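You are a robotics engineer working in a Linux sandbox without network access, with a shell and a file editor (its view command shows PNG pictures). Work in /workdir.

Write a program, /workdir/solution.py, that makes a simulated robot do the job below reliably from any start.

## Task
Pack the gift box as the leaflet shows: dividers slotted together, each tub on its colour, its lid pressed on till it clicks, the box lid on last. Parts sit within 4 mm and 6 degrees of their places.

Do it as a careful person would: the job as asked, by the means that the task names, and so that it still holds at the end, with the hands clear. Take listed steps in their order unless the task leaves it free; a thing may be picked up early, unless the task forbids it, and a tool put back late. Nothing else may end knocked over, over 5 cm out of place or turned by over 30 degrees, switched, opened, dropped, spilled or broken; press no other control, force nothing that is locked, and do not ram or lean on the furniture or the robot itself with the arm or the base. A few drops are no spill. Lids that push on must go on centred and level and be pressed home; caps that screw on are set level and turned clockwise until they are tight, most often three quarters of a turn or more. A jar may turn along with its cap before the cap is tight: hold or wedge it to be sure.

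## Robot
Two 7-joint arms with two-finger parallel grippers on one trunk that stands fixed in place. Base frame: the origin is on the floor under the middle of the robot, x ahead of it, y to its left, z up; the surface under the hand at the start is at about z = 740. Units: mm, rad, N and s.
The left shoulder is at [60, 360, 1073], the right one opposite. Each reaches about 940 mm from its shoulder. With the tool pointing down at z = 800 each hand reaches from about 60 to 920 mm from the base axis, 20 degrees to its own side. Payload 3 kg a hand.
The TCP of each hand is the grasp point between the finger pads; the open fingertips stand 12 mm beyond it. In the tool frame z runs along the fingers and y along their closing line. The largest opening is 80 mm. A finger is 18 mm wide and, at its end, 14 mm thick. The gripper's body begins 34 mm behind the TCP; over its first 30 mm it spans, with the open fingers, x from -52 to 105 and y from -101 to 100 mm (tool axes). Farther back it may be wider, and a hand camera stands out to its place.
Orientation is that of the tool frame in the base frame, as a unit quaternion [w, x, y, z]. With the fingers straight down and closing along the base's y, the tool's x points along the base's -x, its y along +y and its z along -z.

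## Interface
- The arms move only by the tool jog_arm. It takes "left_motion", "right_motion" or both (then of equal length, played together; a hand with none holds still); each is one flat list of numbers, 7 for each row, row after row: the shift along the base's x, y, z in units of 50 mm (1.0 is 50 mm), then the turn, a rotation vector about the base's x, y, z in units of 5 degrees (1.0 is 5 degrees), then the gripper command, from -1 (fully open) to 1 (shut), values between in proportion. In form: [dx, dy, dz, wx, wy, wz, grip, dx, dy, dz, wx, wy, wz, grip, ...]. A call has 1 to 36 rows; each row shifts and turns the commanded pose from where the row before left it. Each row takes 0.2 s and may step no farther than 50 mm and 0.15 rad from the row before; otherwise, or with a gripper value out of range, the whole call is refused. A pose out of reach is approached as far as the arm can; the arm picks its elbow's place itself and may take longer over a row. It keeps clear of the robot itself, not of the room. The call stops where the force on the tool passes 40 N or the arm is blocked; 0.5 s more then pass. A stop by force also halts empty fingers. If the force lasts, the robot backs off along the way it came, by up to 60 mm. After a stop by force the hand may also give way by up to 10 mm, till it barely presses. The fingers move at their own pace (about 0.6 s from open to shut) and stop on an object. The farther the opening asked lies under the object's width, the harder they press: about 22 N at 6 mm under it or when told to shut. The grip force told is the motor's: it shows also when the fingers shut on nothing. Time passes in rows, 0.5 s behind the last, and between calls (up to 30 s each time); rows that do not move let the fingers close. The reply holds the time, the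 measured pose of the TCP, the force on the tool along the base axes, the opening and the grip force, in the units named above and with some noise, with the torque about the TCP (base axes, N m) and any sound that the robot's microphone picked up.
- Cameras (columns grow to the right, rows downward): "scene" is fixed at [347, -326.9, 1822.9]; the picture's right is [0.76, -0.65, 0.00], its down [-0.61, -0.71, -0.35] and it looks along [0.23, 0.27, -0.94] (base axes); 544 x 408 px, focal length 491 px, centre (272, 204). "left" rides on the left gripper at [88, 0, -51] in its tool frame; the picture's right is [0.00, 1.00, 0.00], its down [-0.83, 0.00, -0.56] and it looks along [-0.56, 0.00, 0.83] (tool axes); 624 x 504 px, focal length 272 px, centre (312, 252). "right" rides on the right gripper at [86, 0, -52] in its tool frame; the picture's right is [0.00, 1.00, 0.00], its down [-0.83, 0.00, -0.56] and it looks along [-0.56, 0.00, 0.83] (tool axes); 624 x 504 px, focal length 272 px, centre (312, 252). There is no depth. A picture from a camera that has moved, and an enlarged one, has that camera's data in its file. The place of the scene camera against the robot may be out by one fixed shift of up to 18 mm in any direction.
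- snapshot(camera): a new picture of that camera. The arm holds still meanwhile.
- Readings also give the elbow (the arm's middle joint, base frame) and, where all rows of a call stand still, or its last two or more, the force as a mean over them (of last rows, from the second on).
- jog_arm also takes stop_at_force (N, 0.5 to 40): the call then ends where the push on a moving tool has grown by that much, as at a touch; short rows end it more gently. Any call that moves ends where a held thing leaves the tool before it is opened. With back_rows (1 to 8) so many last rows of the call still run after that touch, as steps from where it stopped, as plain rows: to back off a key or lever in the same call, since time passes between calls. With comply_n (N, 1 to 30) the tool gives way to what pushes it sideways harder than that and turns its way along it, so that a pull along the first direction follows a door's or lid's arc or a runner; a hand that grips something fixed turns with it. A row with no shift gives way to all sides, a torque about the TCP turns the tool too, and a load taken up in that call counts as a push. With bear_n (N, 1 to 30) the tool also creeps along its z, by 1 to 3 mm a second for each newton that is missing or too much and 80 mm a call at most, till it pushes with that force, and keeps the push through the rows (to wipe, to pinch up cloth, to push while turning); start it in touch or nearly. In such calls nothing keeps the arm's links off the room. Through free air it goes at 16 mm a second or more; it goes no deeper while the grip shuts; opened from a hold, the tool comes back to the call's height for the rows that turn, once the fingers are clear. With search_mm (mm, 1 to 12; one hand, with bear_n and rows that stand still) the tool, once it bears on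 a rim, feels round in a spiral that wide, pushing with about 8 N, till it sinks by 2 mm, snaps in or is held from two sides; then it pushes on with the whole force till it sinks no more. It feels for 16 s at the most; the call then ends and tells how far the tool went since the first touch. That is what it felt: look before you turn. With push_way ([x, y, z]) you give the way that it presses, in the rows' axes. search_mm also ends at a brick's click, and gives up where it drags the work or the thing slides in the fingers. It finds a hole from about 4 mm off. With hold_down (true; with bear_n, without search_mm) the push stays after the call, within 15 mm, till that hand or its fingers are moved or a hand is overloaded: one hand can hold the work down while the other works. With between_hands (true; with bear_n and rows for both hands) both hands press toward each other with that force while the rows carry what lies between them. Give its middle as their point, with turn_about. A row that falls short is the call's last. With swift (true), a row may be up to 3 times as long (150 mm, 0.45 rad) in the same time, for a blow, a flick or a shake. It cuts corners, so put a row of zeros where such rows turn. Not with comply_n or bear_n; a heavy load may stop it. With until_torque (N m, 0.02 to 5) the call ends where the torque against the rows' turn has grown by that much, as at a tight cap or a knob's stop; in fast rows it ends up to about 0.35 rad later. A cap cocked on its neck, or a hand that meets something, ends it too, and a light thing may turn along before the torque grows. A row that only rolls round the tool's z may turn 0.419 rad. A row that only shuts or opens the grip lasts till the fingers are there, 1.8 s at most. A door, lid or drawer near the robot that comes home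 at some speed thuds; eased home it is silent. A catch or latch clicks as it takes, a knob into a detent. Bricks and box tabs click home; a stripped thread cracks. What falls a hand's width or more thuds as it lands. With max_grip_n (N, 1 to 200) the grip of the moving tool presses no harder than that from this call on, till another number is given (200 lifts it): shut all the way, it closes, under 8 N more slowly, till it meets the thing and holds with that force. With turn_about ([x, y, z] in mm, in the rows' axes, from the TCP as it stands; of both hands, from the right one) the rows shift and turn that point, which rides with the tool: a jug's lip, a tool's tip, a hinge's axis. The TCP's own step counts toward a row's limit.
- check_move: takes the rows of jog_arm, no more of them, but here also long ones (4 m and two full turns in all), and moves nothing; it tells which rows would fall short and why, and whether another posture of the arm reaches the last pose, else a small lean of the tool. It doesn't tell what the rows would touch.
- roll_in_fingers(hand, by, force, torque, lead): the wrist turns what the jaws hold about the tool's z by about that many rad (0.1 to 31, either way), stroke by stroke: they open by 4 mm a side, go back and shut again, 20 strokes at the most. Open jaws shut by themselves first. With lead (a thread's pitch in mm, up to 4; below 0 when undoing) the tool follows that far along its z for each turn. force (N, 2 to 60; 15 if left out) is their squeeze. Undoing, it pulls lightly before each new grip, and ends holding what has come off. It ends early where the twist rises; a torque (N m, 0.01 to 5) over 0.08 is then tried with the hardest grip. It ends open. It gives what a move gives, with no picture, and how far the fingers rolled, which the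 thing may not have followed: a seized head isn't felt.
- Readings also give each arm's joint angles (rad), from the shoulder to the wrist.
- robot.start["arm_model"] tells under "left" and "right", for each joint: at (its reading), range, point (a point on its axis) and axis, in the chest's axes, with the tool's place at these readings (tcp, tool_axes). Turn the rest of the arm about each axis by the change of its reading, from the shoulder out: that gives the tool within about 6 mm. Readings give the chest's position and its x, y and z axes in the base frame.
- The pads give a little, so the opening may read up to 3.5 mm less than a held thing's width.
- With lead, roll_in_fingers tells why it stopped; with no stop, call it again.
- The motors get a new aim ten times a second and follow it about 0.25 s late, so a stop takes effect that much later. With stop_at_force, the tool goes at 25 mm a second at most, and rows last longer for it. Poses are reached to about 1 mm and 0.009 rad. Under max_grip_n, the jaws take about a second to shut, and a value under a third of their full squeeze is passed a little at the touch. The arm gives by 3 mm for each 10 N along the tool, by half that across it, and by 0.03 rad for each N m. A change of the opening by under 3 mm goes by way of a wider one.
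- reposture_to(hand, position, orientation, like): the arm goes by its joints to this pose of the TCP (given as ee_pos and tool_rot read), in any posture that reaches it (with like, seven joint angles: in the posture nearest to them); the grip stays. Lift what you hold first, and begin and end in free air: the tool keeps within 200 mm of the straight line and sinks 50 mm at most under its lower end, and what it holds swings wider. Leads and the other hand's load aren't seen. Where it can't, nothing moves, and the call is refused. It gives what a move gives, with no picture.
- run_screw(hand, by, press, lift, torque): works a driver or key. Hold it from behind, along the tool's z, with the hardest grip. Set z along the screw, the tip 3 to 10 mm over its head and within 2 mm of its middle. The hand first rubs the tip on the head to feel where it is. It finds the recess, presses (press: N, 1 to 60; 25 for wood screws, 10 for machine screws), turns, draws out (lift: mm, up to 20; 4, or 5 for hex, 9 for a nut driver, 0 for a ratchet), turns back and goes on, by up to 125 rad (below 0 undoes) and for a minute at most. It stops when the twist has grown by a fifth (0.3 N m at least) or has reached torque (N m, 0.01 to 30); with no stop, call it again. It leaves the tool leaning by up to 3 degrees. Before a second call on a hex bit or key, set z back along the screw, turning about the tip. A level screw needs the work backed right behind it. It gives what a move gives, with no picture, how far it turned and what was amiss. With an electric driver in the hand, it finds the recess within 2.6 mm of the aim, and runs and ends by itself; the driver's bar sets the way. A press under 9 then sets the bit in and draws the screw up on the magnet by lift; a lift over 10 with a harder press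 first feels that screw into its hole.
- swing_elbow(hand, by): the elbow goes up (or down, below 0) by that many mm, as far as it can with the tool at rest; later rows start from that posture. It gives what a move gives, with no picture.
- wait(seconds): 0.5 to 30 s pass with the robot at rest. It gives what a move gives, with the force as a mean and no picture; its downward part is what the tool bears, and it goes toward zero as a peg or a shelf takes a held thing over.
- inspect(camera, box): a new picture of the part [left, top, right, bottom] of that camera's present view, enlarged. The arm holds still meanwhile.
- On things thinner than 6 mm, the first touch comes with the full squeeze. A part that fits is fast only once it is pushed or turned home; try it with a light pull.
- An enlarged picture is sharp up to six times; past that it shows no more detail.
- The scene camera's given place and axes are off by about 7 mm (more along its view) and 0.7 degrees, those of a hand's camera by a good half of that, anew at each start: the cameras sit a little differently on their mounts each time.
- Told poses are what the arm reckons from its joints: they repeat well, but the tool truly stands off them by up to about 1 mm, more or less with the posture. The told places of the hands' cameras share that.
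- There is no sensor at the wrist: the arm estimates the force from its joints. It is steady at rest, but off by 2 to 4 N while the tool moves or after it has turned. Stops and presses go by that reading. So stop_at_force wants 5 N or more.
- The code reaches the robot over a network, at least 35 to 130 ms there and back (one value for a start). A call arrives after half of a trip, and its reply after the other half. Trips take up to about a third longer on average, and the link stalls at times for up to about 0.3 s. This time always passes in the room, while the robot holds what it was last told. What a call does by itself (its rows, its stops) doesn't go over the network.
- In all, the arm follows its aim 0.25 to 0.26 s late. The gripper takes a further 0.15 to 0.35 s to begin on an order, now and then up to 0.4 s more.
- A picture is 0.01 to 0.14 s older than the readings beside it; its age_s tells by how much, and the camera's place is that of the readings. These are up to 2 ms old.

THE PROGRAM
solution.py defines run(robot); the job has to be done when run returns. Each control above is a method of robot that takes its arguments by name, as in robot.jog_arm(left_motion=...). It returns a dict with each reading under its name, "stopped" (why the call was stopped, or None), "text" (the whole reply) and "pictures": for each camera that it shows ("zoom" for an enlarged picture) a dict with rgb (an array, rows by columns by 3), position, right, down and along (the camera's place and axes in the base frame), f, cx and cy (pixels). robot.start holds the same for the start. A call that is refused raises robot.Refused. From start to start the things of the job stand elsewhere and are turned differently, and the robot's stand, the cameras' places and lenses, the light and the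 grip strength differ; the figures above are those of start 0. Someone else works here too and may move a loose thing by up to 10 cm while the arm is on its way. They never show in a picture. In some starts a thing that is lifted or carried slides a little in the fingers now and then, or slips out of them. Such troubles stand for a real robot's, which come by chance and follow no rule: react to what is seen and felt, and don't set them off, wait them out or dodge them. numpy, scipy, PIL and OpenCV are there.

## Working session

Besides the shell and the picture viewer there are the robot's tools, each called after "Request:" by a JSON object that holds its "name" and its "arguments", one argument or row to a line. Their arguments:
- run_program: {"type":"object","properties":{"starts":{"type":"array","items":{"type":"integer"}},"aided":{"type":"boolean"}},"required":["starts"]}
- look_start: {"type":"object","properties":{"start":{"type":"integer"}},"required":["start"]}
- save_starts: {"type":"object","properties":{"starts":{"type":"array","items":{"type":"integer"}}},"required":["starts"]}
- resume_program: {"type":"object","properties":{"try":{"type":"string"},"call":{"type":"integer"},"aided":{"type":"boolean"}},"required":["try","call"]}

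Start 0 reads:
t: 0.0
left_ee_pos: [552.5, 205.0, 1025.1]
left_tool_rot: [0.0, -0.001, 1.0, 0.0]
left_contact_force: [0.0, 0.0, 0.0]
left_torque: [0.0, 0.0, 0.0]
left_gripper_width: 79.9
left_gripper_force: 0.0
left_joint angles: [0.192, -0.04, 0.112, 2.243, 0.005, 0.939, 0.302]
left_elbow: [125.9, 338.1, 1392.0]
right_ee_pos: [635.8, -235.0, 984.3]
right_tool_rot: [0.0, 0.0, 1.0, 0.0]
right_contact_force: [0.0, 0.0, 0.0]
right_torque: [0.0, 0.0, 0.0]
right_gripper_width: 79.9
right_gripper_force: 0.0
right_joint angles: [0.133, 0.216, 0.084, 2.021, -0.023, 0.906, 0.229]
right_elbow: [205.9, -333.0, 1363.9]
chest position: [0.0, -0.0, 1072.9]
chest axes: [[1.0, 0.0004, 0.0], [-0.0004, 1.0, 0.0], [0.0, 0.0, 1.0]]
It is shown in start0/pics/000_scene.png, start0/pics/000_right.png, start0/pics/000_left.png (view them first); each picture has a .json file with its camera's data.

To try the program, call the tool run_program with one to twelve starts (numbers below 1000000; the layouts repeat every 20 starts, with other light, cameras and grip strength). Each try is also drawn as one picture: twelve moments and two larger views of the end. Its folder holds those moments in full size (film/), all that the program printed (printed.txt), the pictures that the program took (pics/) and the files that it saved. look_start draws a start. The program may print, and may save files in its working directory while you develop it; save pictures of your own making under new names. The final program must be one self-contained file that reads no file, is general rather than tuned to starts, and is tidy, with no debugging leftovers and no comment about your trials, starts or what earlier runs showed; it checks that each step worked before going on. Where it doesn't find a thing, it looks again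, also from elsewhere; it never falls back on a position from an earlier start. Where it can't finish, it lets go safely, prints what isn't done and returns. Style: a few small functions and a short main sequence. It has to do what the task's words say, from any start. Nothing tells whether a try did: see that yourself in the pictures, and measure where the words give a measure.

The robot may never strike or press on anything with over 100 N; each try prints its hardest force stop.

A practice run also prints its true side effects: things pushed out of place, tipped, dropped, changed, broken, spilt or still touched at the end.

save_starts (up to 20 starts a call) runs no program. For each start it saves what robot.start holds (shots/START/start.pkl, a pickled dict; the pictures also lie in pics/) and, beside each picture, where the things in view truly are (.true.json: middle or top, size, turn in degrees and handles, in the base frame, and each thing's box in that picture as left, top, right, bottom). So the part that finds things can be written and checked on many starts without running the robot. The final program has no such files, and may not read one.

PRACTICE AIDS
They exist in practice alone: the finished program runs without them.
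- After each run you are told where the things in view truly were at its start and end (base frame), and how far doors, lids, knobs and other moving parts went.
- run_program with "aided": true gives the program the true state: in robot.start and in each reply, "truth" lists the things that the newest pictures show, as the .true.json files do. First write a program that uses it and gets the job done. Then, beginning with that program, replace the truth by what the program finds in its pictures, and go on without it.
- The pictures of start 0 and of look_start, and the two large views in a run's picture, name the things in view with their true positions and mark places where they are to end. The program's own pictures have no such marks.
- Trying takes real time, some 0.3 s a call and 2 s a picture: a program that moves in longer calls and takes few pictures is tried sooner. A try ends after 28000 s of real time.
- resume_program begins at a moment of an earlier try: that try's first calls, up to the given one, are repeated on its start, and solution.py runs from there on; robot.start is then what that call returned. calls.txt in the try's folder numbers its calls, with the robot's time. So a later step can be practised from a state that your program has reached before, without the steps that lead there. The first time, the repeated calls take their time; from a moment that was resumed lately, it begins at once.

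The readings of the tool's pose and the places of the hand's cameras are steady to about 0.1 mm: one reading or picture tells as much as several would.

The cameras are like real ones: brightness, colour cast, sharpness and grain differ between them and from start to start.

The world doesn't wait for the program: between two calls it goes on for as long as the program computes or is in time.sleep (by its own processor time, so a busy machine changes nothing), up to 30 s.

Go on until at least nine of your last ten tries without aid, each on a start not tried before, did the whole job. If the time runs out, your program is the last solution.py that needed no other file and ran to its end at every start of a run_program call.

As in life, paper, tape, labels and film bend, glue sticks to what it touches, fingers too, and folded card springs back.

```bash
cd /workdir; ls -laR . | head -50; cat start0/pics/*.json; nproc; free -g; python3 -c "import cv2, scipy, numpy; print(cv2.__version__, scipy.__version__, numpy.__version__)"
```

```text
.:
total 16
drwxr-xr-x  4 agent agent 4096 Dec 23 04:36 .
drwxr-xr-x 22 root  root  4096 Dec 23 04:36 ..
drwxr-xr-x  2 agent agent 4096 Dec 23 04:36 pics
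drwxr-xr-x  3 agent agent 4096 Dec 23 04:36 start0

./pics:
total 8
drwxr-xr-x 2 agent agent 4096 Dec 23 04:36 .
drwxr-xr-x 4 agent agent 4096 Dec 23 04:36 ..

./start0:
total 12
drwxr-xr-x 3 agent agent 4096 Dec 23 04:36 .
drwxr-xr-x 4 agent agent 4096 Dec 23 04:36 ..
drwxr-xr-x 2 agent agent 4096 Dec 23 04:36 pics

./start0/pics:
total 1228
drwxr-xr-x 2 agent agent   4096 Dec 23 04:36 .
drwxr-xr-x 3 agent agent   4096 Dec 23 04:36 ..
-rw-r--r-- 1 agent agent    193 Jan  1  1970 000_left.json
-rw-r--r-- 1 agent agent 472831 Jan  1  1970 000_left.png
-rw-r--r-- 1 agent agent    196 Jan  1  1970 000_right.json
-rw-r--r-- 1 agent agent 354448 Jan  1  1970 000_right.png
-rw-r--r-- 1 agent agent    195 Jan  1  1970 000_scene.json
-rw-r--r-- 1 agent agent 403609 Jan  1  1970 000_scene.png
{"position": [464.2, 204.9, 1075.6], "right": [-0.0003, 1.0, -0.0003], "down": [0.826, 0.0003, 0.5637], "along": [0.5637, -0.0001, -0.826], "f": 271.9, "cx": 312.0, "cy": 252.0, "age_s": 0.045}{"position": [550.0, -235.1, 1035.7], "right": [-0.0001, 1.0, -0.0004], "down": [0.8264, 0.0002, 0.5632], "along": [0.5632, -0.0003, -0.8264], "f": 271.9, "cx": 312.0, "cy": 252.0, "age_s": 0.041}{"position": [347.0, -326.9, 1822.9], "right": [0.7631, -0.6463, 0.0], "down": [-0.6054, -0.7148, -0.35], "along": [0.2262, 0.2671, -0.9368], "f": 490.9, "cx": 272.0, "cy": 204.0, "age_s": 0.036}2
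               total        used        free      shared  buff/cache   available
Mem:               3           0           3           0           0           3
Swap:              0           0           0
4.12.0 1.16.1 2.3.5
```

View /workdir/start0/pics/000_scene.png

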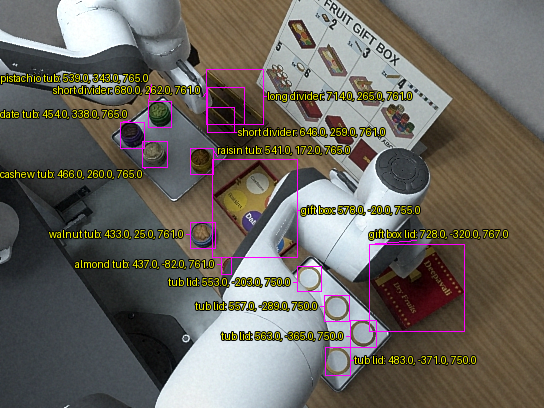

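View /workdir/start0/pics/000_right.png

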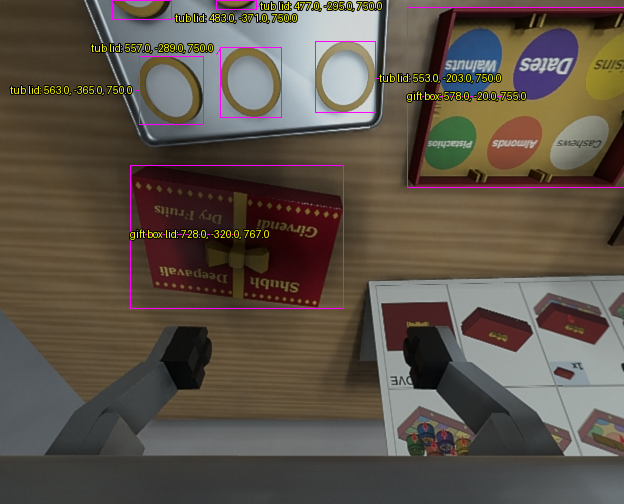

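View /workdir/start0/pics/000_left.png

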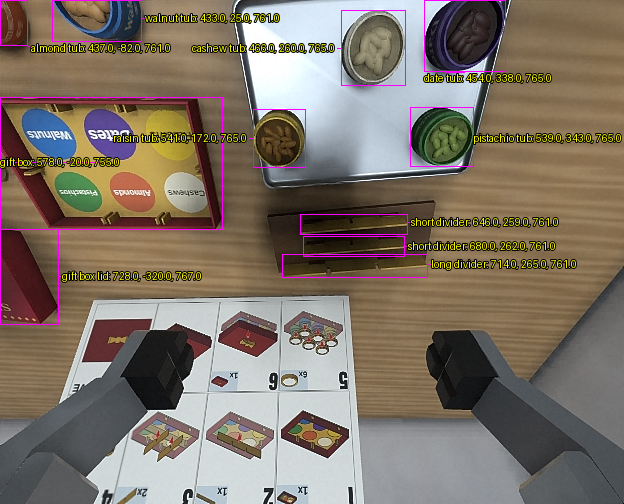

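Request:
{"name": "save_starts", "arguments": {
  "starts": [0,1,2,3,4,5,6,7,8,9,10,11,12,13,14,15,16,17,18,19]
}}

```text
shots/0: start.pkl, pics/000_scene.true.json, pics/000_right.true.json, pics/000_left.true.json
shots/1: start.pkl, pics/000_scene.true.json, pics/000_right.true.json, pics/000_left.true.json
shots/2: start.pkl, pics/000_scene.true.json, pics/000_right.true.json, pics/000_left.true.json
shots/3: start.pkl, pics/000_scene.true.json, pics/000_right.true.json, pics/000_left.true.json
shots/4: start.pkl, pics/000_scene.true.json, pics/000_right.true.json, pics/000_left.true.json
shots/5: start.pkl, pics/000_scene.true.json, pics/000_right.true.json, pics/000_left.true.json
shots/6: start.pkl, pics/000_scene.true.json, pics/000_right.true.json, pics/000_left.true.json
shots/7: start.pkl, pics/000_scene.true.json, pics/000_right.true.json, pics/000_left.true.json
shots/8: start.pkl, pics/000_scene.true.json, pics/000_right.true.json, pics/000_left.true.json
shots/9: start.pkl, pics/000_scene.true.json, pics/000_right.true.json, pics/000_left.true.json
shots/10: start.pkl, pics/000_scene.true.json, pics/000_right.true.json, pics/000_left.true.json
shots/11: start.pkl, pics/000_scene.true.json, pics/000_right.true.json, pics/000_left.true.json
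shots/12: start.pkl, pics/000_scene.true.json, pics/000_right.true.json, pics/000_left.true.json
shots/13: start.pkl, pics/000_scene.true.json, pics/000_right.true.json, pics/000_left.true.json
shots/14: start.pkl, pics/000_scene.true.json, pics/000_right.true.json, pics/000_left.true.json
shots/15: start.pkl, pics/000_scene.true.json, pics/000_right.true.json, pics/000_left.true.json
shots/16: start.pkl, pics/000_scene.true.json, pics/000_right.true.json, pics/000_left.true.json
shots/17: start.pkl, pics/000_scene.true.json, pics/000_right.true.json, pics/000_left.true.json
shots/18: start.pkl, pics/000_scene.true.json, pics/000_right.true.json, pics/000_left.true.json
shots/19: start.pkl, pics/000_scene.true.json, pics/000_right.true.json, pics/000_left.true.json
```

```bash
cd /workdir; ls -R shots/0; cat shots/0/pics/000_scene.true.json; echo; python3 -c "
import pickle
d=pickle.load(open('shots/0/start.pkl','rb'))
for k,v in d.items():
    if k!='pictures': print(k,':',v)
print({k:{kk:(vv if kk!='rgb' else vv.shape) for kk,vv in v.items()} for k,v in d['pictures'].items()})
"
```

```text
shots/0:
pics
start.pkl

shots/0/pics:
000_left.json
000_left.png
000_left.true.json
000_right.json
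000_right.png
000_right.true.json
000_scene.json
000_scene.png
000_scene.true.json
{"time_s": 0.0, "things": [{"name": "gift box", "centre": [578.0, -20.0, 755.0], "size": [210.0, 142.0, 30.0], "yaw": -90.0, "tilt": 0, "foot_top_z": [740.0, 770.0], "box": [212, 159, 297, 257]}, {"name": "long divider", "centre": [714.0, 265.0, 761.0], "size": [202.0, 2.0, 26.0], "yaw": -84.0, "tilt": 0, "foot_top_z": [748.0, 774.0], "box": [206, 69, 263, 124]}, {"name": "short divider", "centre": [680.0, 262.0, 761.0], "size": [134.0, 2.0, 26.0], "yaw": -84.0, "tilt": 0, "foot_top_z": [748.0, 774.0], "box": [207, 87, 244, 124]}, {"name": "short divider", "centre": [646.0, 259.0, 761.0], "size": [134.0, 2.0, 26.0], "yaw": -84.0, "tilt": 0, "foot_top_z": [748.0, 774.0], "box": [207, 107, 234, 132]}, {"name": "cashew tub", "centre": [466.0, 260.0, 765.0], "size": [52.0, 52.0, 42.0], "yaw": -85.0, "tilt": 0, "foot_top_z": [744.0, 786.0], "box": [142, 141, 167, 167]}, {"name": "almond tub", "centre": [437.0, -82.0, 761.0], "size": [52.0, 52.0, 42.0], "yaw": 24.0, "tilt": 0, "foot_top_z": [740.0, 782.0], "box": [221, 257, 231, 274]}, {"name": "pistachio tub", "centre": [539.0, 343.0, 765.0], "size": [52.0, 52.0, 42.0], "yaw": -45.0, "tilt": 0, "foot_top_z": [744.0, 786.0], "box": [148, 101, 171, 127]}, {"name": "raisin tub", "centre": [541.0, 172.0, 765.0], "size": [52.0, 52.0, 42.0], "yaw": -76.0, "tilt": 0, "foot_top_z": [744.0, 786.0], "box": [190, 148, 213, 174]}, {"name": "date tub", "centre": [454.0, 338.0, 765.0], "size": [52.0, 52.0, 42.0], "yaw": -99.0, "tilt": 0, "foot_top_z": [744.0, 786.0], "box": [120, 122, 144, 148]}, {"name": "walnut tub", "centre": [433.0, 25.0, 761.0], "size": [52.0, 52.0, 42.0], "yaw": 58.0, "tilt": 0, "foot_top_z": [740.0, 782.0], "box": [190, 222, 215, 248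]}, {"name": "gift box lid", "centre": [728.0, -320.0, 767.0], "size": [220.0, 152.0, 55.0], "yaw": -100.0, "tilt": 0, "foot_top_z": [740.0, 795.0], "box": [369, 244, 464, 331]}, {"name": "tub lid", "centre": [553.0, -203.0, 750.0], "size": [54.0, 54.0, 11.0], "yaw": 68.0, "tilt": 0, "foot_top_z": [744.0, 755.0], "box": [297, 266, 321, 291]}, {"name": "tub lid", "centre": [557.0, -289.0, 750.0], "size": [54.0, 54.0, 11.0], "yaw": 95.0, "tilt": 0, "foot_top_z": [744.0, 755.0], "box": [324, 295, 349, 321]}, {"name": "tub lid", "centre": [563.0, -365.0, 750.0], "size": [54.0, 54.0, 11.0], "yaw": 95.0, "tilt": 0, "foot_top_z": [744.0, 755.0], "box": [350, 320, 376, 347]}, {"name": "tub lid", "centre": [477.0, -295.0, 750.0], "size": [54.0, 54.0, 11.0], "yaw": 95.0, "tilt": 0, "foot_top_z": [744.0, 755.0]}, {"name": "tub lid", "centre": [483.0, -371.0, 750.0], "size": [54.0, 54.0, 11.0], "yaw": 95.0, "tilt": 0, "foot_top_z": [744.0, 755.0], "box": [325, 347, 350, 375]}]}
stopped : None
text : t: 0.0
left_ee_pos: [552.5, 205.0, 1025.1]
left_tool_rot: [0.0, -0.001, 1.0, 0.0]
left_contact_force: [0.0, 0.0, 0.0]
left_torque: [0.0, 0.0, 0.0]
left_gripper_width: 79.9
left_gripper_force: 0.0
left_joint angles: [0.192, -0.04, 0.112, 2.243, 0.005, 0.939, 0.302]
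left_elbow: [125.9, 338.1, 1392.0]
right_ee_pos: [635.8, -235.0, 984.3]
right_tool_rot: [0.0, 0.0, 1.0, 0.0]
right_contact_force: [0.0, 0.0, 0.0]
right_torque: [0.0, 0.0, 0.0]
right_gripper_width: 79.9
right_gripper_force: 0.0
right_joint angles: [0.133, 0.216, 0.084, 2.021, -0.023, 0.906, 0.229]
right_elbow: [205.9, -333.0, 1363.9]
chest position: [0.0, -0.0, 1072.9]
chest axes: [[1.0, 0.0004, 0.0], [-0.0004, 1.0, 0.0], [0.0, 0.0, 1.0]]
t : 0.0
left_ee_pos : [552.5, 205.0, 1025.1]
left_tool_rot : [0.0, -0.001, 1.0, 0.0]
left_contact_force : [0.0, 0.0, 0.0]
left_torque : [0.0, 0.0, 0.0]
left_gripper_width : 79.9
left_gripper_force : 0.0
left_joint angles : [0.192, -0.04, 0.112, 2.243, 0.005, 0.939, 0.302]
left_elbow : [125.9, 338.1, 1392.0]
right_ee_pos : [635.8, -235.0, 984.3]
right_tool_rot : [0.0, 0.0, 1.0, 0.0]
right_contact_force : [0.0, 0.0, 0.0]
right_torque : [0.0, 0.0, 0.0]
right_gripper_width : 79.9
right_gripper_force : 0.0
right_joint angles : [0.133, 0.216, 0.084, 2.021, -0.023, 0.906, 0.229]
right_elbow : [205.9, -333.0, 1363.9]
chest position : [0.0, -0.0, 1072.9]
chest axes : [[1.0, 0.0004, 0.0], [-0.0004, 1.0, 0.0], [0.0, 0.0, 1.0]]
arm_model : {'left': {'at': [0.19268, -0.04102, 0.1117, 2.24275, 0.00559, 0.93934, 0.30177], 'range': [[-2.86234, 2.86234], [-1.72788, 1.72788], [-2.86234, 2.86234], [0.10472, 3.03687], [-2.86234, 2.86234], [-0.57596, 3.12414], [-3.64774, 2.07694]], 'point': [[60.0, 360.0, 0.0], [60.0, 360.0, 0.0], [47.3, 362.5, 315.7], [125.9, 337.8, 319.1], [468.4, 231.0, 159.1], [468.4, 231.0, 159.1], [552.5, 204.9, 52.1]], 'axis': [[0.0, 0.0, -1.0], [0.1914, 0.9815, 0.0], [0.0402, -0.0078, -0.9992], [0.2996, 0.9541, 0.0046], [-0.7711, 0.2393, 0.5901], [0.2964, 0.9551, 0.0], [-0.0003, 0.0001, 1.0]], 'slides': [False, False, False, False, False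, False, False], 'tcp': [552.5, 204.9, -47.9], 'tool_axes': [[-1.0, -0.0008, -0.0003], [-0.0008, 1.0, -0.0001], [0.0003, -0.0001, -1.0]]}, 'right': {'at': [0.13334, 0.2166, 0.08378, 2.02144, -0.02286, 0.90513, 0.22899], 'range': [[-2.86234, 2.86234], [-1.72788, 1.72788], [-2.86234, 2.86234], [0.10472, 3.03687], [-2.86234, 2.86234], [-0.57596, 3.12414], [-3.64774, 2.07694]], 'point': [[60.0, -360.0, 0.0], [60.0, -360.0, 0.0], [127.3, -351.0, 308.6], [206.0, -333.5, 290.9], [550.0, -255.1, 118.4], [550.0, -255.1, 118.4], [635.6, -235.1, 11.4]], 'axis': [[0.0, 0.0, 1.0], [-0.1329, 0.9911, 0.0], [0.213, 0.0286, 0.9766], [-0.2134, 0.9768, 0.018], [0.7655, 0.1786, -0.6181], [-0.2272, 0.9739, 0.0], [-0.0007, -0.0001, -1.0]], 'slides': [False, False, False, False, False, False, False], 'tcp': [635.6, -235.2, -88.6], 'tool_axes': [[-1.0, -0.0003, 0.0007], [-0.0003, 1.0, -0.0001], [-0.0007, -0.0001, -1.0]]}}
{'scene': {'position': array([ 347. , -326.9, 1822.9]), 'right': array([ 0.7631, -0.6463,  0.    ]), 'down': array([-0.6054, -0.7148, -0.35  ]), 'along': array([ 0.2262,  0.2671, -0.9368]), 'f': 490.9, 'cx': 272.0, 'cy': 204.0, 'age_s': 0.036, 'rgb': (408, 544, 3)}, 'right': {'position': array([ 550. , -235.1, 1035.7]), 'right': array([-1.e-04,  1.e+00, -4.e-04]), 'down': array([8.264e-01, 2.000e-04, 5.632e-01]), 'along': array([ 5.632e-01, -3.000e-04, -8.264e-01]), 'f': 271.9, 'cx': 312.0, 'cy': 252.0, 'age_s': 0.041, 'rgb': (504, 624, 3)}, 'left': {'position': array([ 464.2,  204.9, 1075.6]), 'right': array([-3.e-04,  1.e+00, -3.e-04]), 'down': array([8.260e-01, 3.000e-04, 5.637e-01]), 'along': array([ 5.637e-01, -1.000e-04, -8.260e-01]), 'f': 271.9, 'cx': 312.0, 'cy': 252.0, 'age_s': 0.045, 'rgb': (504, 624, 3)}}
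```

```bash
cd /workdir; mkdir -p dev view; cat > dev/mont.py <<'E'
import pickle, numpy as np, cv2, sys
for cam,nm in (('scene','s'),):
  for g in range(0,20,6):
    ims=[]
    for s in range(g,min(g+6,20)):
        d=pickle.load(open(f'shots/{s}/start.pkl','rb'))
        im=d['pictures'][cam]['rgb'][:,:,::-1].copy()
        cv2.putText(im,str(s),(5,25),0,0.9,(0,255,255),2)
        ims.append(im)
    while len(ims)<6: ims.append(ims[0]*0)
    cv2.imwrite(f'view/{nm}{g}.png',np.vstack([np.hstack(ims[:3]),np.hstack(ims[3:])]))
E
python3 dev/mont.py
python3 - <<'E'
import json,pickle
for s in range(20):
    th={}
    for c in ('scene','left','right'):
        for t in json.load(open(f'/workdir/shots/{s}/pics/000_{c}.true.json'))['things']:
            th[(t['name'],tuple(t['centre']))]=t
    d=pickle.load(open(f'/workdir/shots/{s}/start.pkl','rb'))
    print('---',s,d['left_ee_pos'],d['right_ee_pos'],d['pictures']['scene']['position'],d['pictures']['scene']['f'],d['pictures']['left']['f'])
    for k,t in sorted(th.items()):
        if s<3 or 'tub' not in k[0]:print('  ',t['name'],[int(x) for x in t['centre']],[int(x) for x in t['size']],t['yaw'],t['foot_top_z'])
    if s>=3: print('   ',[(k[0][:4],[int(x) for x in t['centre']],int(t['size'][0]),int(t['size'][2])) for k,t in sorted(th.items()) if 'tub' in k[0]])
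E
```

```text
--- 0 [552.5, 205.0, 1025.1] [635.8, -235.0, 984.3] [ 347.  -326.9 1822.9] 490.9 271.9
   almond tub [437, -82, 761] [52, 52, 42] 24.0 [740.0, 782.0]
   cashew tub [466, 260, 765] [52, 52, 42] -85.0 [744.0, 786.0]
   date tub [454, 338, 765] [52, 52, 42] -99.0 [744.0, 786.0]
   gift box [578, -20, 755] [210, 142, 30] -90.0 [740.0, 770.0]
   gift box lid [728, -320, 767] [220, 152, 55] -100.0 [740.0, 795.0]
   long divider [714, 265, 761] [202, 2, 26] -84.0 [748.0, 774.0]
   pistachio tub [539, 343, 765] [52, 52, 42] -45.0 [744.0, 786.0]
   raisin tub [541, 172, 765] [52, 52, 42] -76.0 [744.0, 786.0]
   short divider [646, 259, 761] [134, 2, 26] -84.0 [748.0, 774.0]
   short divider [680, 262, 761] [134, 2, 26] -84.0 [748.0, 774.0]
   tub lid [477, -295, 750] [54, 54, 11] 95.0 [744.0, 755.0]
   tub lid [483, -371, 750] [54, 54, 11] 95.0 [744.0, 755.0]
   tub lid [553, -203, 750] [54, 54, 11] 68.0 [744.0, 755.0]
   tub lid [557, -289, 750] [54, 54, 11] 95.0 [744.0, 755.0]
   tub lid [563, -365, 750] [54, 54, 11] 95.0 [744.0, 755.0]
   walnut tub [433, 25, 761] [52, 52, 42] 58.0 [740.0, 782.0]
--- 1 [492.6, 305.5, 1028.5] [526.2, -185.5, 1040.1] [ 223.2 -203.1 1824.9] 426.4 271.9
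   almond tub [422, 5, 761] [52, 52, 42] -49.0 [740.0, 782.0]
   cashew tub [473, 250, 765] [52, 52, 42] -90.0 [744.0, 786.0]
   date tub [553, 250, 765] [52, 52, 42] -10.0 [744.0, 786.0]
   gift box [557, -15, 755] [210, 142, 30] -84.0 [740.0, 770.0]
   gift box lid [705, -320, 767] [220, 152, 55] -90.0 [740.0, 795.0]
   long divider [713, 262, 761] [202, 2, 26] -89.0 [748.0, 774.0]
   pistachio tub [553, 326, 765] [52, 52, 42] -50.0 [744.0, 786.0]
   raisin tub [500, 165, 765] [52, 52, 42] 176.0 [744.0, 786.0]
   short divider [645, 261, 761] [134, 2, 26] -89.0 [748.0, 774.0]
   short divider [679, 261, 761] [134, 2, 26] -89.0 [748.0, 774.0]
   tub lid [472, -290, 750] [54, 54, 11] 90.0 [744.0, 755.0]
   tub lid [472, -214, 750] [54, 54, 11] 90.0 [744.0, 755.0]
   tub lid [552, -365, 750] [54, 54, 11] 90.0 [744.0, 755.0]
   tub lid [552, -289, 750] [54, 54, 11] 90.0 [744.0, 755.0]
   tub lid [552, -213, 750] [54, 54, 11] 90.0 [744.0, 755.0]
   walnut tub [451, 401, 761] [52, 52, 42] -73.0 [740.0, 782.0]
--- 2 [575.9, 298.6, 1062.9] [518.2, -182.3, 1024.3] [ 589.5 -734.6 1540.8] 440.3 271.9
   almond tub [538, 457, 761] [52, 52, 42] 131.0 [740.0, 782.0]
   cashew tub [491, -42, 761] [52, 52, 42] 114.0 [740.0, 782.0]
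   date tub [500, 82, 761] [52, 52, 42] -86.0 [740.0, 782.0]
   gift box [618, -12, 755] [210, 142, 30] -91.0 [740.0, 770.0]
   gift box lid [772, -325, 767] [220, 152, 55] -101.0 [740.0, 795.0]
   long divider [767, 250, 761] [202, 2, 26] -90.0 [748.0, 774.0]
   pistachio tub [544, 158, 765] [52, 52, 42] 11.0 [744.0, 786.0]
   raisin tub [509, 239, 765] [52, 52, 42] -163.0 [744.0, 786.0]
   short divider [699, 250, 761] [134, 2, 26] -90.0 [748.0, 774.0]
   short divider [733, 250, 761] [134, 2, 26] -90.0 [748.0, 774.0]
   tub lid [519, -216, 750] [54, 54, 11] 91.0 [744.0, 755.0]
   tub lid [520, -292, 750] [54, 54, 11] 91.0 [744.0, 755.0]
   tub lid [599, -214, 750] [54, 54, 11] 91.0 [744.0, 755.0]
   tub lid [600, -290, 750] [54, 54, 11] 91.0 [744.0, 755.0]
   tub lid [601, -366, 750] [54, 54, 11] 91.0 [744.0, 755.0]
   walnut tub [561, 334, 765] [52, 52, 42] -24.0 [744.0, 786.0]
--- 3 [571.3, 193.6, 981.9] [489.3, -183.5, 1042.0] [ 461.1  272.8 1792.8] 354.2 271.9
   gift box [655, -80, 755] [210, 142, 30] -83.0 [740.0, 770.0]
   gift box lid [834, -367, 767] [220, 152, 55] -97.0 [740.0, 795.0]
   long divider [817, 200, 761] [202, 2, 26] -90.0 [748.0, 774.0]
   short divider [749, 200, 761] [134, 2, 26] -90.0 [748.0, 774.0]
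   short divider [783, 200, 761] [134, 2, 26] -90.0 [748.0, 774.0]
    [('almo', [682, 176, 765], 52, 42), ('cash', [570, 242, 765], 52, 42), ('date', [523, -35, 761], 52, 42), ('pist', [677, 264, 765], 52, 42), ('rais', [590, 102, 765], 52, 42), ('tub ', [573, -340, 750], 54, 11), ('tub ', [573, -264, 750], 54, 11), ('tub ', [653, -416, 750], 54, 11), ('tub ', [653, -340, 750], 54, 11), ('tub ', [653, -264, 750], 54, 11), ('waln', [647, 364, 761], 52, 42)]
--- 4 [619.9, 218.1, 1053.6] [543.1, -206.4, 1070.4] [  -61.1 -1174.1  1439.4] 560.5 271.9
   gift box [528, -70, 755] [210, 142, 30] -90.0 [740.0, 770.0]
   gift box lid [650, -346, 767] [220, 152, 55] -86.0 [740.0, 795.0]
   long divider [658, 208, 761] [202, 2, 26] -86.0 [748.0, 774.0]
   short divider [591, 203, 761] [134, 2, 26] -86.0 [748.0, 774.0]
   short divider [624, 205, 761] [134, 2, 26] -86.0 [748.0, 774.0]
    [('almo', [336, -9, 761], 52, 42), ('cash', [398, -106, 761], 52, 42), ('date', [509, 120, 765], 52, 42), ('pist', [466, 363, 761], 52, 42), ('rais', [495, 223, 765], 52, 42), ('tub ', [423, -340, 750], 54, 11), ('tub ', [423, -264, 750], 54, 11), ('tub ', [493, -415, 750], 54, 11), ('tub ', [503, -340, 750], 54, 11), ('tub ', [503, -264, 750], 54, 11), ('waln', [424, 107, 765], 52, 42)]
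--- 5 [568.3, 384.4, 979.1] [603.2, -174.3, 1065.3] [ 305.  -374.2 2175. ] 535.3 271.9
   gift box [628, -20, 755] [210, 142, 30] -90.0 [740.0, 770.0]
   gift box lid [750, -303, 767] [220, 152, 55] -89.0 [740.0, 795.0]
   long divider [759, 267, 761] [202, 2, 26] -86.0 [748.0, 774.0]
   short divider [691, 262, 761] [134, 2, 26] -86.0 [748.0, 774.0]
   short divider [725, 264, 761] [134, 2, 26] -86.0 [748.0, 774.0]
    [('almo', [507, 330, 765], 52, 42), ('cash', [523, 250, 765], 52, 42), ('date', [603, 250, 765], 52, 42), ('pist', [610, 402, 761], 52, 42), ('rais', [490, 71, 761], 52, 42), ('tub ', [523, -290, 750], 54, 11), ('tub ', [523, -214, 750], 54, 11), ('tub ', [603, -366, 750], 54, 11), ('tub ', [603, -290, 750], 54, 11), ('tub ', [603, -214, 750], 54, 11), ('waln', [493, 417, 761], 52, 42)]
--- 6 [512.0, 124.2, 1066.7] [541.1, -269.7, 981.0] [ -185.7 -1347.7  1790.6] 560.5 271.9
   gift box [610, -107, 755] [210, 142, 30] -91.0 [740.0, 770.0]
   gift box lid [759, -420, 767] [220, 152, 55] -87.0 [740.0, 795.0]
   long divider [758, 184, 761] [202, 2, 26] -86.0 [748.0, 774.0]
   short divider [690, 178, 761] [134, 2, 26] -86.0 [748.0, 774.0]
   short divider [724, 181, 761] [134, 2, 26] -86.0 [748.0, 774.0]
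    [('almo', [479, -17, 761], 52, 42), ('cash', [525, 318, 761], 52, 42), ('date', [603, 150, 765], 52, 42), ('pist', [603, 226, 765], 52, 42), ('rais', [444, -139, 761], 52, 42), ('tub ', [523, -390, 750], 54, 11), ('tub ', [523, -314, 750], 54, 11), ('tub ', [603, -466, 750], 54, 11), ('tub ', [603, -390, 750], 54, 11), ('tub ', [603, -314, 750], 54, 11), ('waln', [506, 79, 765], 52, 42)]
--- 7 [546.1, 292.0, 1080.5] [489.7, -175.5, 1042.5] [ 640.6 -919.8 1407.1] 374.2 271.9
   gift box [671, -32, 755] [210, 142, 30] -90.0 [740.0, 770.0]
   gift box lid [836, -343, 767] [220, 152, 55] -102.0 [740.0, 795.0]
   long divider [821, 275, 761] [202, 2, 26] -89.0 [748.0, 774.0]
   short divider [753, 275, 761] [134, 2, 26] -89.0 [748.0, 774.0]
   short divider [787, 275, 761] [134, 2, 26] -89.0 [748.0, 774.0]
    [('almo', [551, 64, 761], 52, 42), ('cash', [570, 302, 765], 52, 42), ('date', [664, 185, 765], 52, 42), ('pist', [653, 326, 765], 52, 42), ('rais', [573, 174, 765], 52, 42), ('tub ', [573, -290, 750], 54, 11), ('tub ', [573, -214, 750], 54, 11), ('tub ', [653, -366, 750], 54, 11), ('tub ', [653, -290, 750], 54, 11), ('tub ', [653, -214, 750], 54, 11), ('waln', [664, 418, 761], 52, 42)]
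--- 8 [554.7, 256.7, 1016.0] [646.6, -214.9, 999.2] [  -88.  -1146.9  1351.2] 560.5 271.9
   gift box [631, -27, 755] [210, 142, 30] -89.0 [740.0, 770.0]
   gift box lid [793, -332, 767] [220, 152, 55] -71.0 [740.0, 795.0]
   long divider [767, 250, 761] [202, 2, 26] -90.0 [748.0, 774.0]
   short divider [699, 250, 761] [134, 2, 26] -90.0 [748.0, 774.0]
   short divider [733, 250, 761] [134, 2, 26] -90.0 [748.0, 774.0]
    [('almo', [547, 168, 765], 52, 42), ('cash', [501, 282, 765], 52, 42), ('date', [607, 268, 765], 52, 42), ('pist', [611, 411, 761], 52, 42), ('rais', [490, 16, 761], 52, 42), ('tub ', [523, -290, 750], 54, 11), ('tub ', [523, -214, 750], 54, 11), ('tub ', [603, -366, 750], 54, 11), ('tub ', [603, -290, 750], 54, 11), ('tub ', [603, -197, 750], 54, 11), ('waln', [507, 413, 761], 52, 42)]
--- 9 [580.6, 314.8, 1041.5] [629.9, -248.6, 1049.2] [ 409.7  113.7 1814.1] 420.8 271.9
   gift box [660, -22, 755] [210, 142, 30] -85.0 [740.0, 770.0]
   gift box lid [815, -289, 767] [220, 152, 55] -90.0 [740.0, 795.0]
   long divider [817, 250, 761] [202, 2, 26] -90.0 [748.0, 774.0]
   short divider [749, 250, 761] [134, 2, 26] -90.0 [748.0, 774.0]
   short divider [783, 250, 761] [134, 2, 26] -90.0 [748.0, 774.0]
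    [('almo', [653, 174, 765], 52, 42), ('cash', [573, 250, 765], 52, 42), ('date', [532, 8, 761], 52, 42), ('pist', [594, 321, 765], 52, 42), ('rais', [573, 174, 765], 52, 42), ('tub ', [573, -219, 750], 54, 11), ('tub ', [577, -295, 750], 54, 11), ('tub ', [653, -214, 750], 54, 11), ('tub ', [657, -290, 750], 54, 11), ('tub ', [662, -366, 750], 54, 11), ('waln', [692, 410, 761], 52, 42)]
--- 10 [522.6, 276.8, 1007.5] [598.6, -217.0, 1066.7] [ 496.6  568.8 1745.9] 379.6 271.9
   gift box [619, -21, 755] [210, 142, 30] -89.0 [740.0, 770.0]
   gift box lid [786, -340, 767] [220, 152, 55] -90.0 [740.0, 795.0]
   long divider [767, 250, 761] [202, 2, 26] -90.0 [748.0, 774.0]
   short divider [699, 250, 761] [134, 2, 26] -90.0 [748.0, 774.0]
   short divider [733, 250, 761] [134, 2, 26] -90.0 [748.0, 774.0]
    [('almo', [493, 416, 761], 52, 42), ('cash', [497, 254, 765], 52, 42), ('date', [481, 31, 761], 52, 42), ('pist', [585, 320, 765], 52, 42), ('rais', [507, 168, 765], 52, 42), ('tub ', [523, -290, 750], 54, 11), ('tub ', [523, -214, 750], 54, 11), ('tub ', [603, -366, 750], 54, 11), ('tub ', [603, -290, 750], 54, 11), ('tub ', [603, -214, 750], 54, 11), ('waln', [676, 483, 761], 52, 42)]
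--- 11 [591.3, 244.6, 1056.5] [562.3, -187.0, 1078.6] [ 324.4 -760.7 1603.4] 458.8 271.9
   gift box [566, -87, 755] [210, 142, 30] -88.0 [740.0, 770.0]
   gift box lid [723, -358, 767] [220, 152, 55] -82.0 [740.0, 795.0]
   long divider [720, 229, 761] [202, 2, 26] -93.0 [748.0, 774.0]
   short divider [652, 233, 761] [134, 2, 26] -93.0 [748.0, 774.0]
   short divider [686, 231, 761] [134, 2, 26] -93.0 [748.0, 774.0]
    [('almo', [553, 124, 765], 52, 42), ('cash', [436, 16, 761], 52, 42), ('date', [483, 226, 765], 52, 42), ('pist', [552, 362, 761], 52, 42), ('rais', [473, 124, 765], 52, 42), ('tub ', [473, -340, 750], 54, 11), ('tub ', [473, -264, 750], 54, 11), ('tub ', [553, -416, 750], 54, 11), ('tub ', [553, -340, 750], 54, 11), ('tub ', [553, -264, 750], 54, 11), ('waln', [426, 363, 761], 52, 42)]
--- 12 [569.2, 278.0, 1078.4] [665.8, -190.3, 1010.4] [ 112.7 -732.3 1470.2] 465.7 271.9
   gift box [528, -20, 755] [210, 142, 30] -90.0 [740.0, 770.0]
   gift box lid [685, -305, 767] [220, 152, 55] -78.0 [740.0, 795.0]
   long divider [659, 286, 761] [202, 2, 26] -91.0 [748.0, 774.0]
   short divider [591, 287, 761] [134, 2, 26] -91.0 [748.0, 774.0]
   short divider [625, 287, 761] [134, 2, 26] -91.0 [748.0, 774.0]
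    [('almo', [388, 54, 761], 52, 42), ('cash', [399, 233, 765], 52, 42), ('date', [479, 238, 765], 52, 42), ('pist', [486, 319, 765], 52, 42), ('rais', [385, -41, 761], 52, 42), ('tub ', [432, -286, 750], 54, 11), ('tub ', [432, -210, 750], 54, 11), ('tub ', [509, -379, 750], 54, 11), ('tub ', [512, -286, 750], 54, 11), ('tub ', [512, -210, 750], 54, 11), ('waln', [530, 487, 761], 52, 42)]
--- 13 [496.1, 201.4, 1025.3] [618.2, -304.2, 1054.6] [ 352.8  171.1 1852.8] 442.6 271.9
   gift box [578, -70, 755] [210, 142, 30] -90.0 [740.0, 770.0]
   gift box lid [708, -368, 767] [220, 152, 55] -92.0 [740.0, 795.0]
   long divider [717, 200, 761] [202, 2, 26] -90.0 [748.0, 774.0]
   short divider [649, 200, 761] [134, 2, 26] -90.0 [748.0, 774.0]
   short divider [683, 200, 761] [134, 2, 26] -90.0 [748.0, 774.0]
    [('almo', [437, -150, 761], 52, 42), ('cash', [490, 194, 765], 52, 42), ('date', [458, -8, 761], 52, 42), ('pist', [574, 223, 765], 52, 42), ('rais', [491, 118, 765], 52, 42), ('tub ', [475, -264, 750], 54, 11), ('tub ', [477, -340, 750], 54, 11), ('tub ', [555, -261, 750], 54, 11), ('tub ', [557, -337, 750], 54, 11), ('tub ', [560, -413, 750], 54, 11), ('waln', [490, 368, 761], 52, 42)]
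--- 14 [469.6, 303.5, 1083.6] [571.2, -161.7, 981.7] [ 248.3 -927.1 1231.4] 490.5 271.9
   gift box [528, -20, 755] [210, 142, 30] -90.0 [740.0, 770.0]
   gift box lid [665, -316, 767] [220, 152, 55] -89.0 [740.0, 795.0]
   long divider [667, 250, 761] [202, 2, 26] -90.0 [748.0, 774.0]
   short divider [599, 250, 761] [134, 2, 26] -90.0 [748.0, 774.0]
   short divider [633, 250, 761] [134, 2, 26] -90.0 [748.0, 774.0]
    [('almo', [439, 324, 765], 52, 42), ('cash', [474, 216, 765], 52, 42), ('date', [388, -65, 761], 52, 42), ('pist', [563, 409, 761], 52, 42), ('rais', [389, 81, 761], 52, 42), ('tub ', [432, -287, 750], 54, 11), ('tub ', [432, -211, 750], 54, 11), ('tub ', [512, -287, 750], 54, 11), ('tub ', [512, -211, 750], 54, 11), ('tub ', [513, -363, 750], 54, 11), ('waln', [471, 409, 761], 52, 42)]
--- 15 [544.6, 287.4, 1050.1] [511.9, -171.0, 1019.9] [ -221.4 -1245.5  1870.3] 560.5 271.9
   gift box [528, -70, 755] [210, 142, 30] -90.0 [740.0, 770.0]
   gift box lid [650, -357, 767] [220, 152, 55] -87.0 [740.0, 795.0]
   long divider [660, 213, 761] [202, 2, 26] -83.0 [748.0, 774.0]
   short divider [593, 205, 761] [134, 2, 26] -83.0 [748.0, 774.0]
   short divider [627, 209, 761] [134, 2, 26] -83.0 [748.0, 774.0]
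    [('almo', [391, -89, 761], 52, 42), ('cash', [407, 285, 765], 52, 42), ('date', [398, -3, 761], 52, 42), ('pist', [514, 397, 761], 52, 42), ('rais', [422, 204, 765], 52, 42), ('tub ', [423, -340, 750], 54, 11), ('tub ', [423, -264, 750], 54, 11), ('tub ', [503, -416, 750], 54, 11), ('tub ', [503, -340, 750], 54, 11), ('tub ', [503, -264, 750], 54, 11), ('waln', [494, 253, 765], 52, 42)]
--- 16 [548.1, 212.0, 990.6] [634.8, -268.1, 987.6] [    4.1 -1344.1  1880.1] 560.5 271.9
   gift box [511, -88, 755] [210, 142, 30] -85.0 [740.0, 770.0]
   gift box lid [658, -340, 767] [220, 152, 55] -90.0 [740.0, 795.0]
   long divider [657, 207, 761] [202, 2, 26] -86.0 [748.0, 774.0]
   short divider [589, 203, 761] [134, 2, 26] -86.0 [748.0, 774.0]
   short divider [623, 205, 761] [134, 2, 26] -86.0 [748.0, 774.0]
    [('almo', [488, 363, 761], 52, 42), ('cash', [370, -42, 761], 52, 42), ('date', [483, 117, 765], 52, 42), ('pist', [493, 265, 765], 52, 42), ('rais', [392, 122, 765], 52, 42), ('tub ', [423, -340, 750], 54, 11), ('tub ', [423, -264, 750], 54, 11), ('tub ', [503, -416, 750], 54, 11), ('tub ', [503, -340, 750], 54, 11), ('tub ', [503, -264, 750], 54, 11), ('waln', [413, 267, 765], 52, 42)]
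--- 17 [481.7, 242.4, 1000.4] [527.9, -144.3, 1070.3] [ 423.7 -795.4 1566.8] 418.0 271.9
   gift box [564, -13, 755] [210, 142, 30] -85.0 [740.0, 770.0]
   gift box lid [721, -328, 767] [220, 152, 55] -95.0 [740.0, 795.0]
   long divider [709, 261, 761] [202, 2, 26] -88.0 [748.0, 774.0]
   short divider [641, 259, 761] [134, 2, 26] -88.0 [748.0, 774.0]
   short divider [675, 260, 761] [134, 2, 26] -88.0 [748.0, 774.0]
    [('almo', [563, 195, 765], 52, 42), ('cash', [467, 218, 765], 52, 42), ('date', [508, 414, 761], 52, 42), ('pist', [561, 266, 765], 52, 42), ('rais', [422, 51, 761], 52, 42), ('tub ', [485, -285, 750], 54, 11), ('tub ', [486, -209, 750], 54, 11), ('tub ', [563, -363, 750], 54, 11), ('tub ', [565, -287, 750], 54, 11), ('tub ', [566, -211, 750], 54, 11), ('waln', [475, 304, 765], 52, 42)]
--- 18 [569.8, 229.6, 989.7] [579.5, -276.4, 1080.5] [  -38.1 -1100.4  1557.4] 560.5 271.9
   gift box [628, -70, 755] [210, 142, 30] -90.0 [740.0, 770.0]
   gift box lid [763, -385, 767] [220, 152, 55] -84.0 [740.0, 795.0]
   long divider [768, 207, 761] [202, 2, 26] -85.0 [748.0, 774.0]
   short divider [700, 201, 761] [134, 2, 26] -85.0 [748.0, 774.0]
   short divider [734, 204, 761] [134, 2, 26] -85.0 [748.0, 774.0]
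    [('almo', [489, -25, 761], 52, 42), ('cash', [495, 220, 765], 52, 42), ('date', [587, 361, 761], 52, 42), ('pist', [598, 201, 765], 52, 42), ('rais', [514, 110, 765], 52, 42), ('tub ', [523, -264, 750], 54, 11), ('tub ', [530, -351, 750], 54, 11), ('tub ', [603, -416, 750], 54, 11), ('tub ', [603, -340, 750], 54, 11), ('tub ', [603, -264, 750], 54, 11), ('waln', [499, 358, 761], 52, 42)]
--- 19 [490.0, 319.9, 1083.1] [482.6, -50.0, 1018.4] [  379.2 -1052.   1639.3] 560.5 271.9
   gift box [605, 38, 755] [210, 142, 30] -95.0 [740.0, 770.0]
   gift box lid [764, -257, 767] [220, 152, 55] -80.0 [740.0, 795.0]
   long divider [763, 335, 761] [202, 2, 26] -85.0 [748.0, 774.0]
   short divider [695, 329, 761] [134, 2, 26] -85.0 [748.0, 774.0]
   short divider [729, 332, 761] [134, 2, 26] -85.0 [748.0, 774.0]
    [('almo', [579, 210, 765], 52, 42), ('cash', [446, 160, 761], 52, 42), ('date', [621, 307, 765], 52, 42), ('pist', [624, 451, 761], 52, 42), ('rais', [461, 48, 761], 52, 42), ('tub ', [523, -240, 750], 54, 11), ('tub ', [523, -164, 750], 54, 11), ('tub ', [603, -316, 750], 54, 11), ('tub ', [603, -240, 750], 54, 11), ('tub ', [603, -164, 750], 54, 11), ('waln', [503, 465, 761], 52, 42)]
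```

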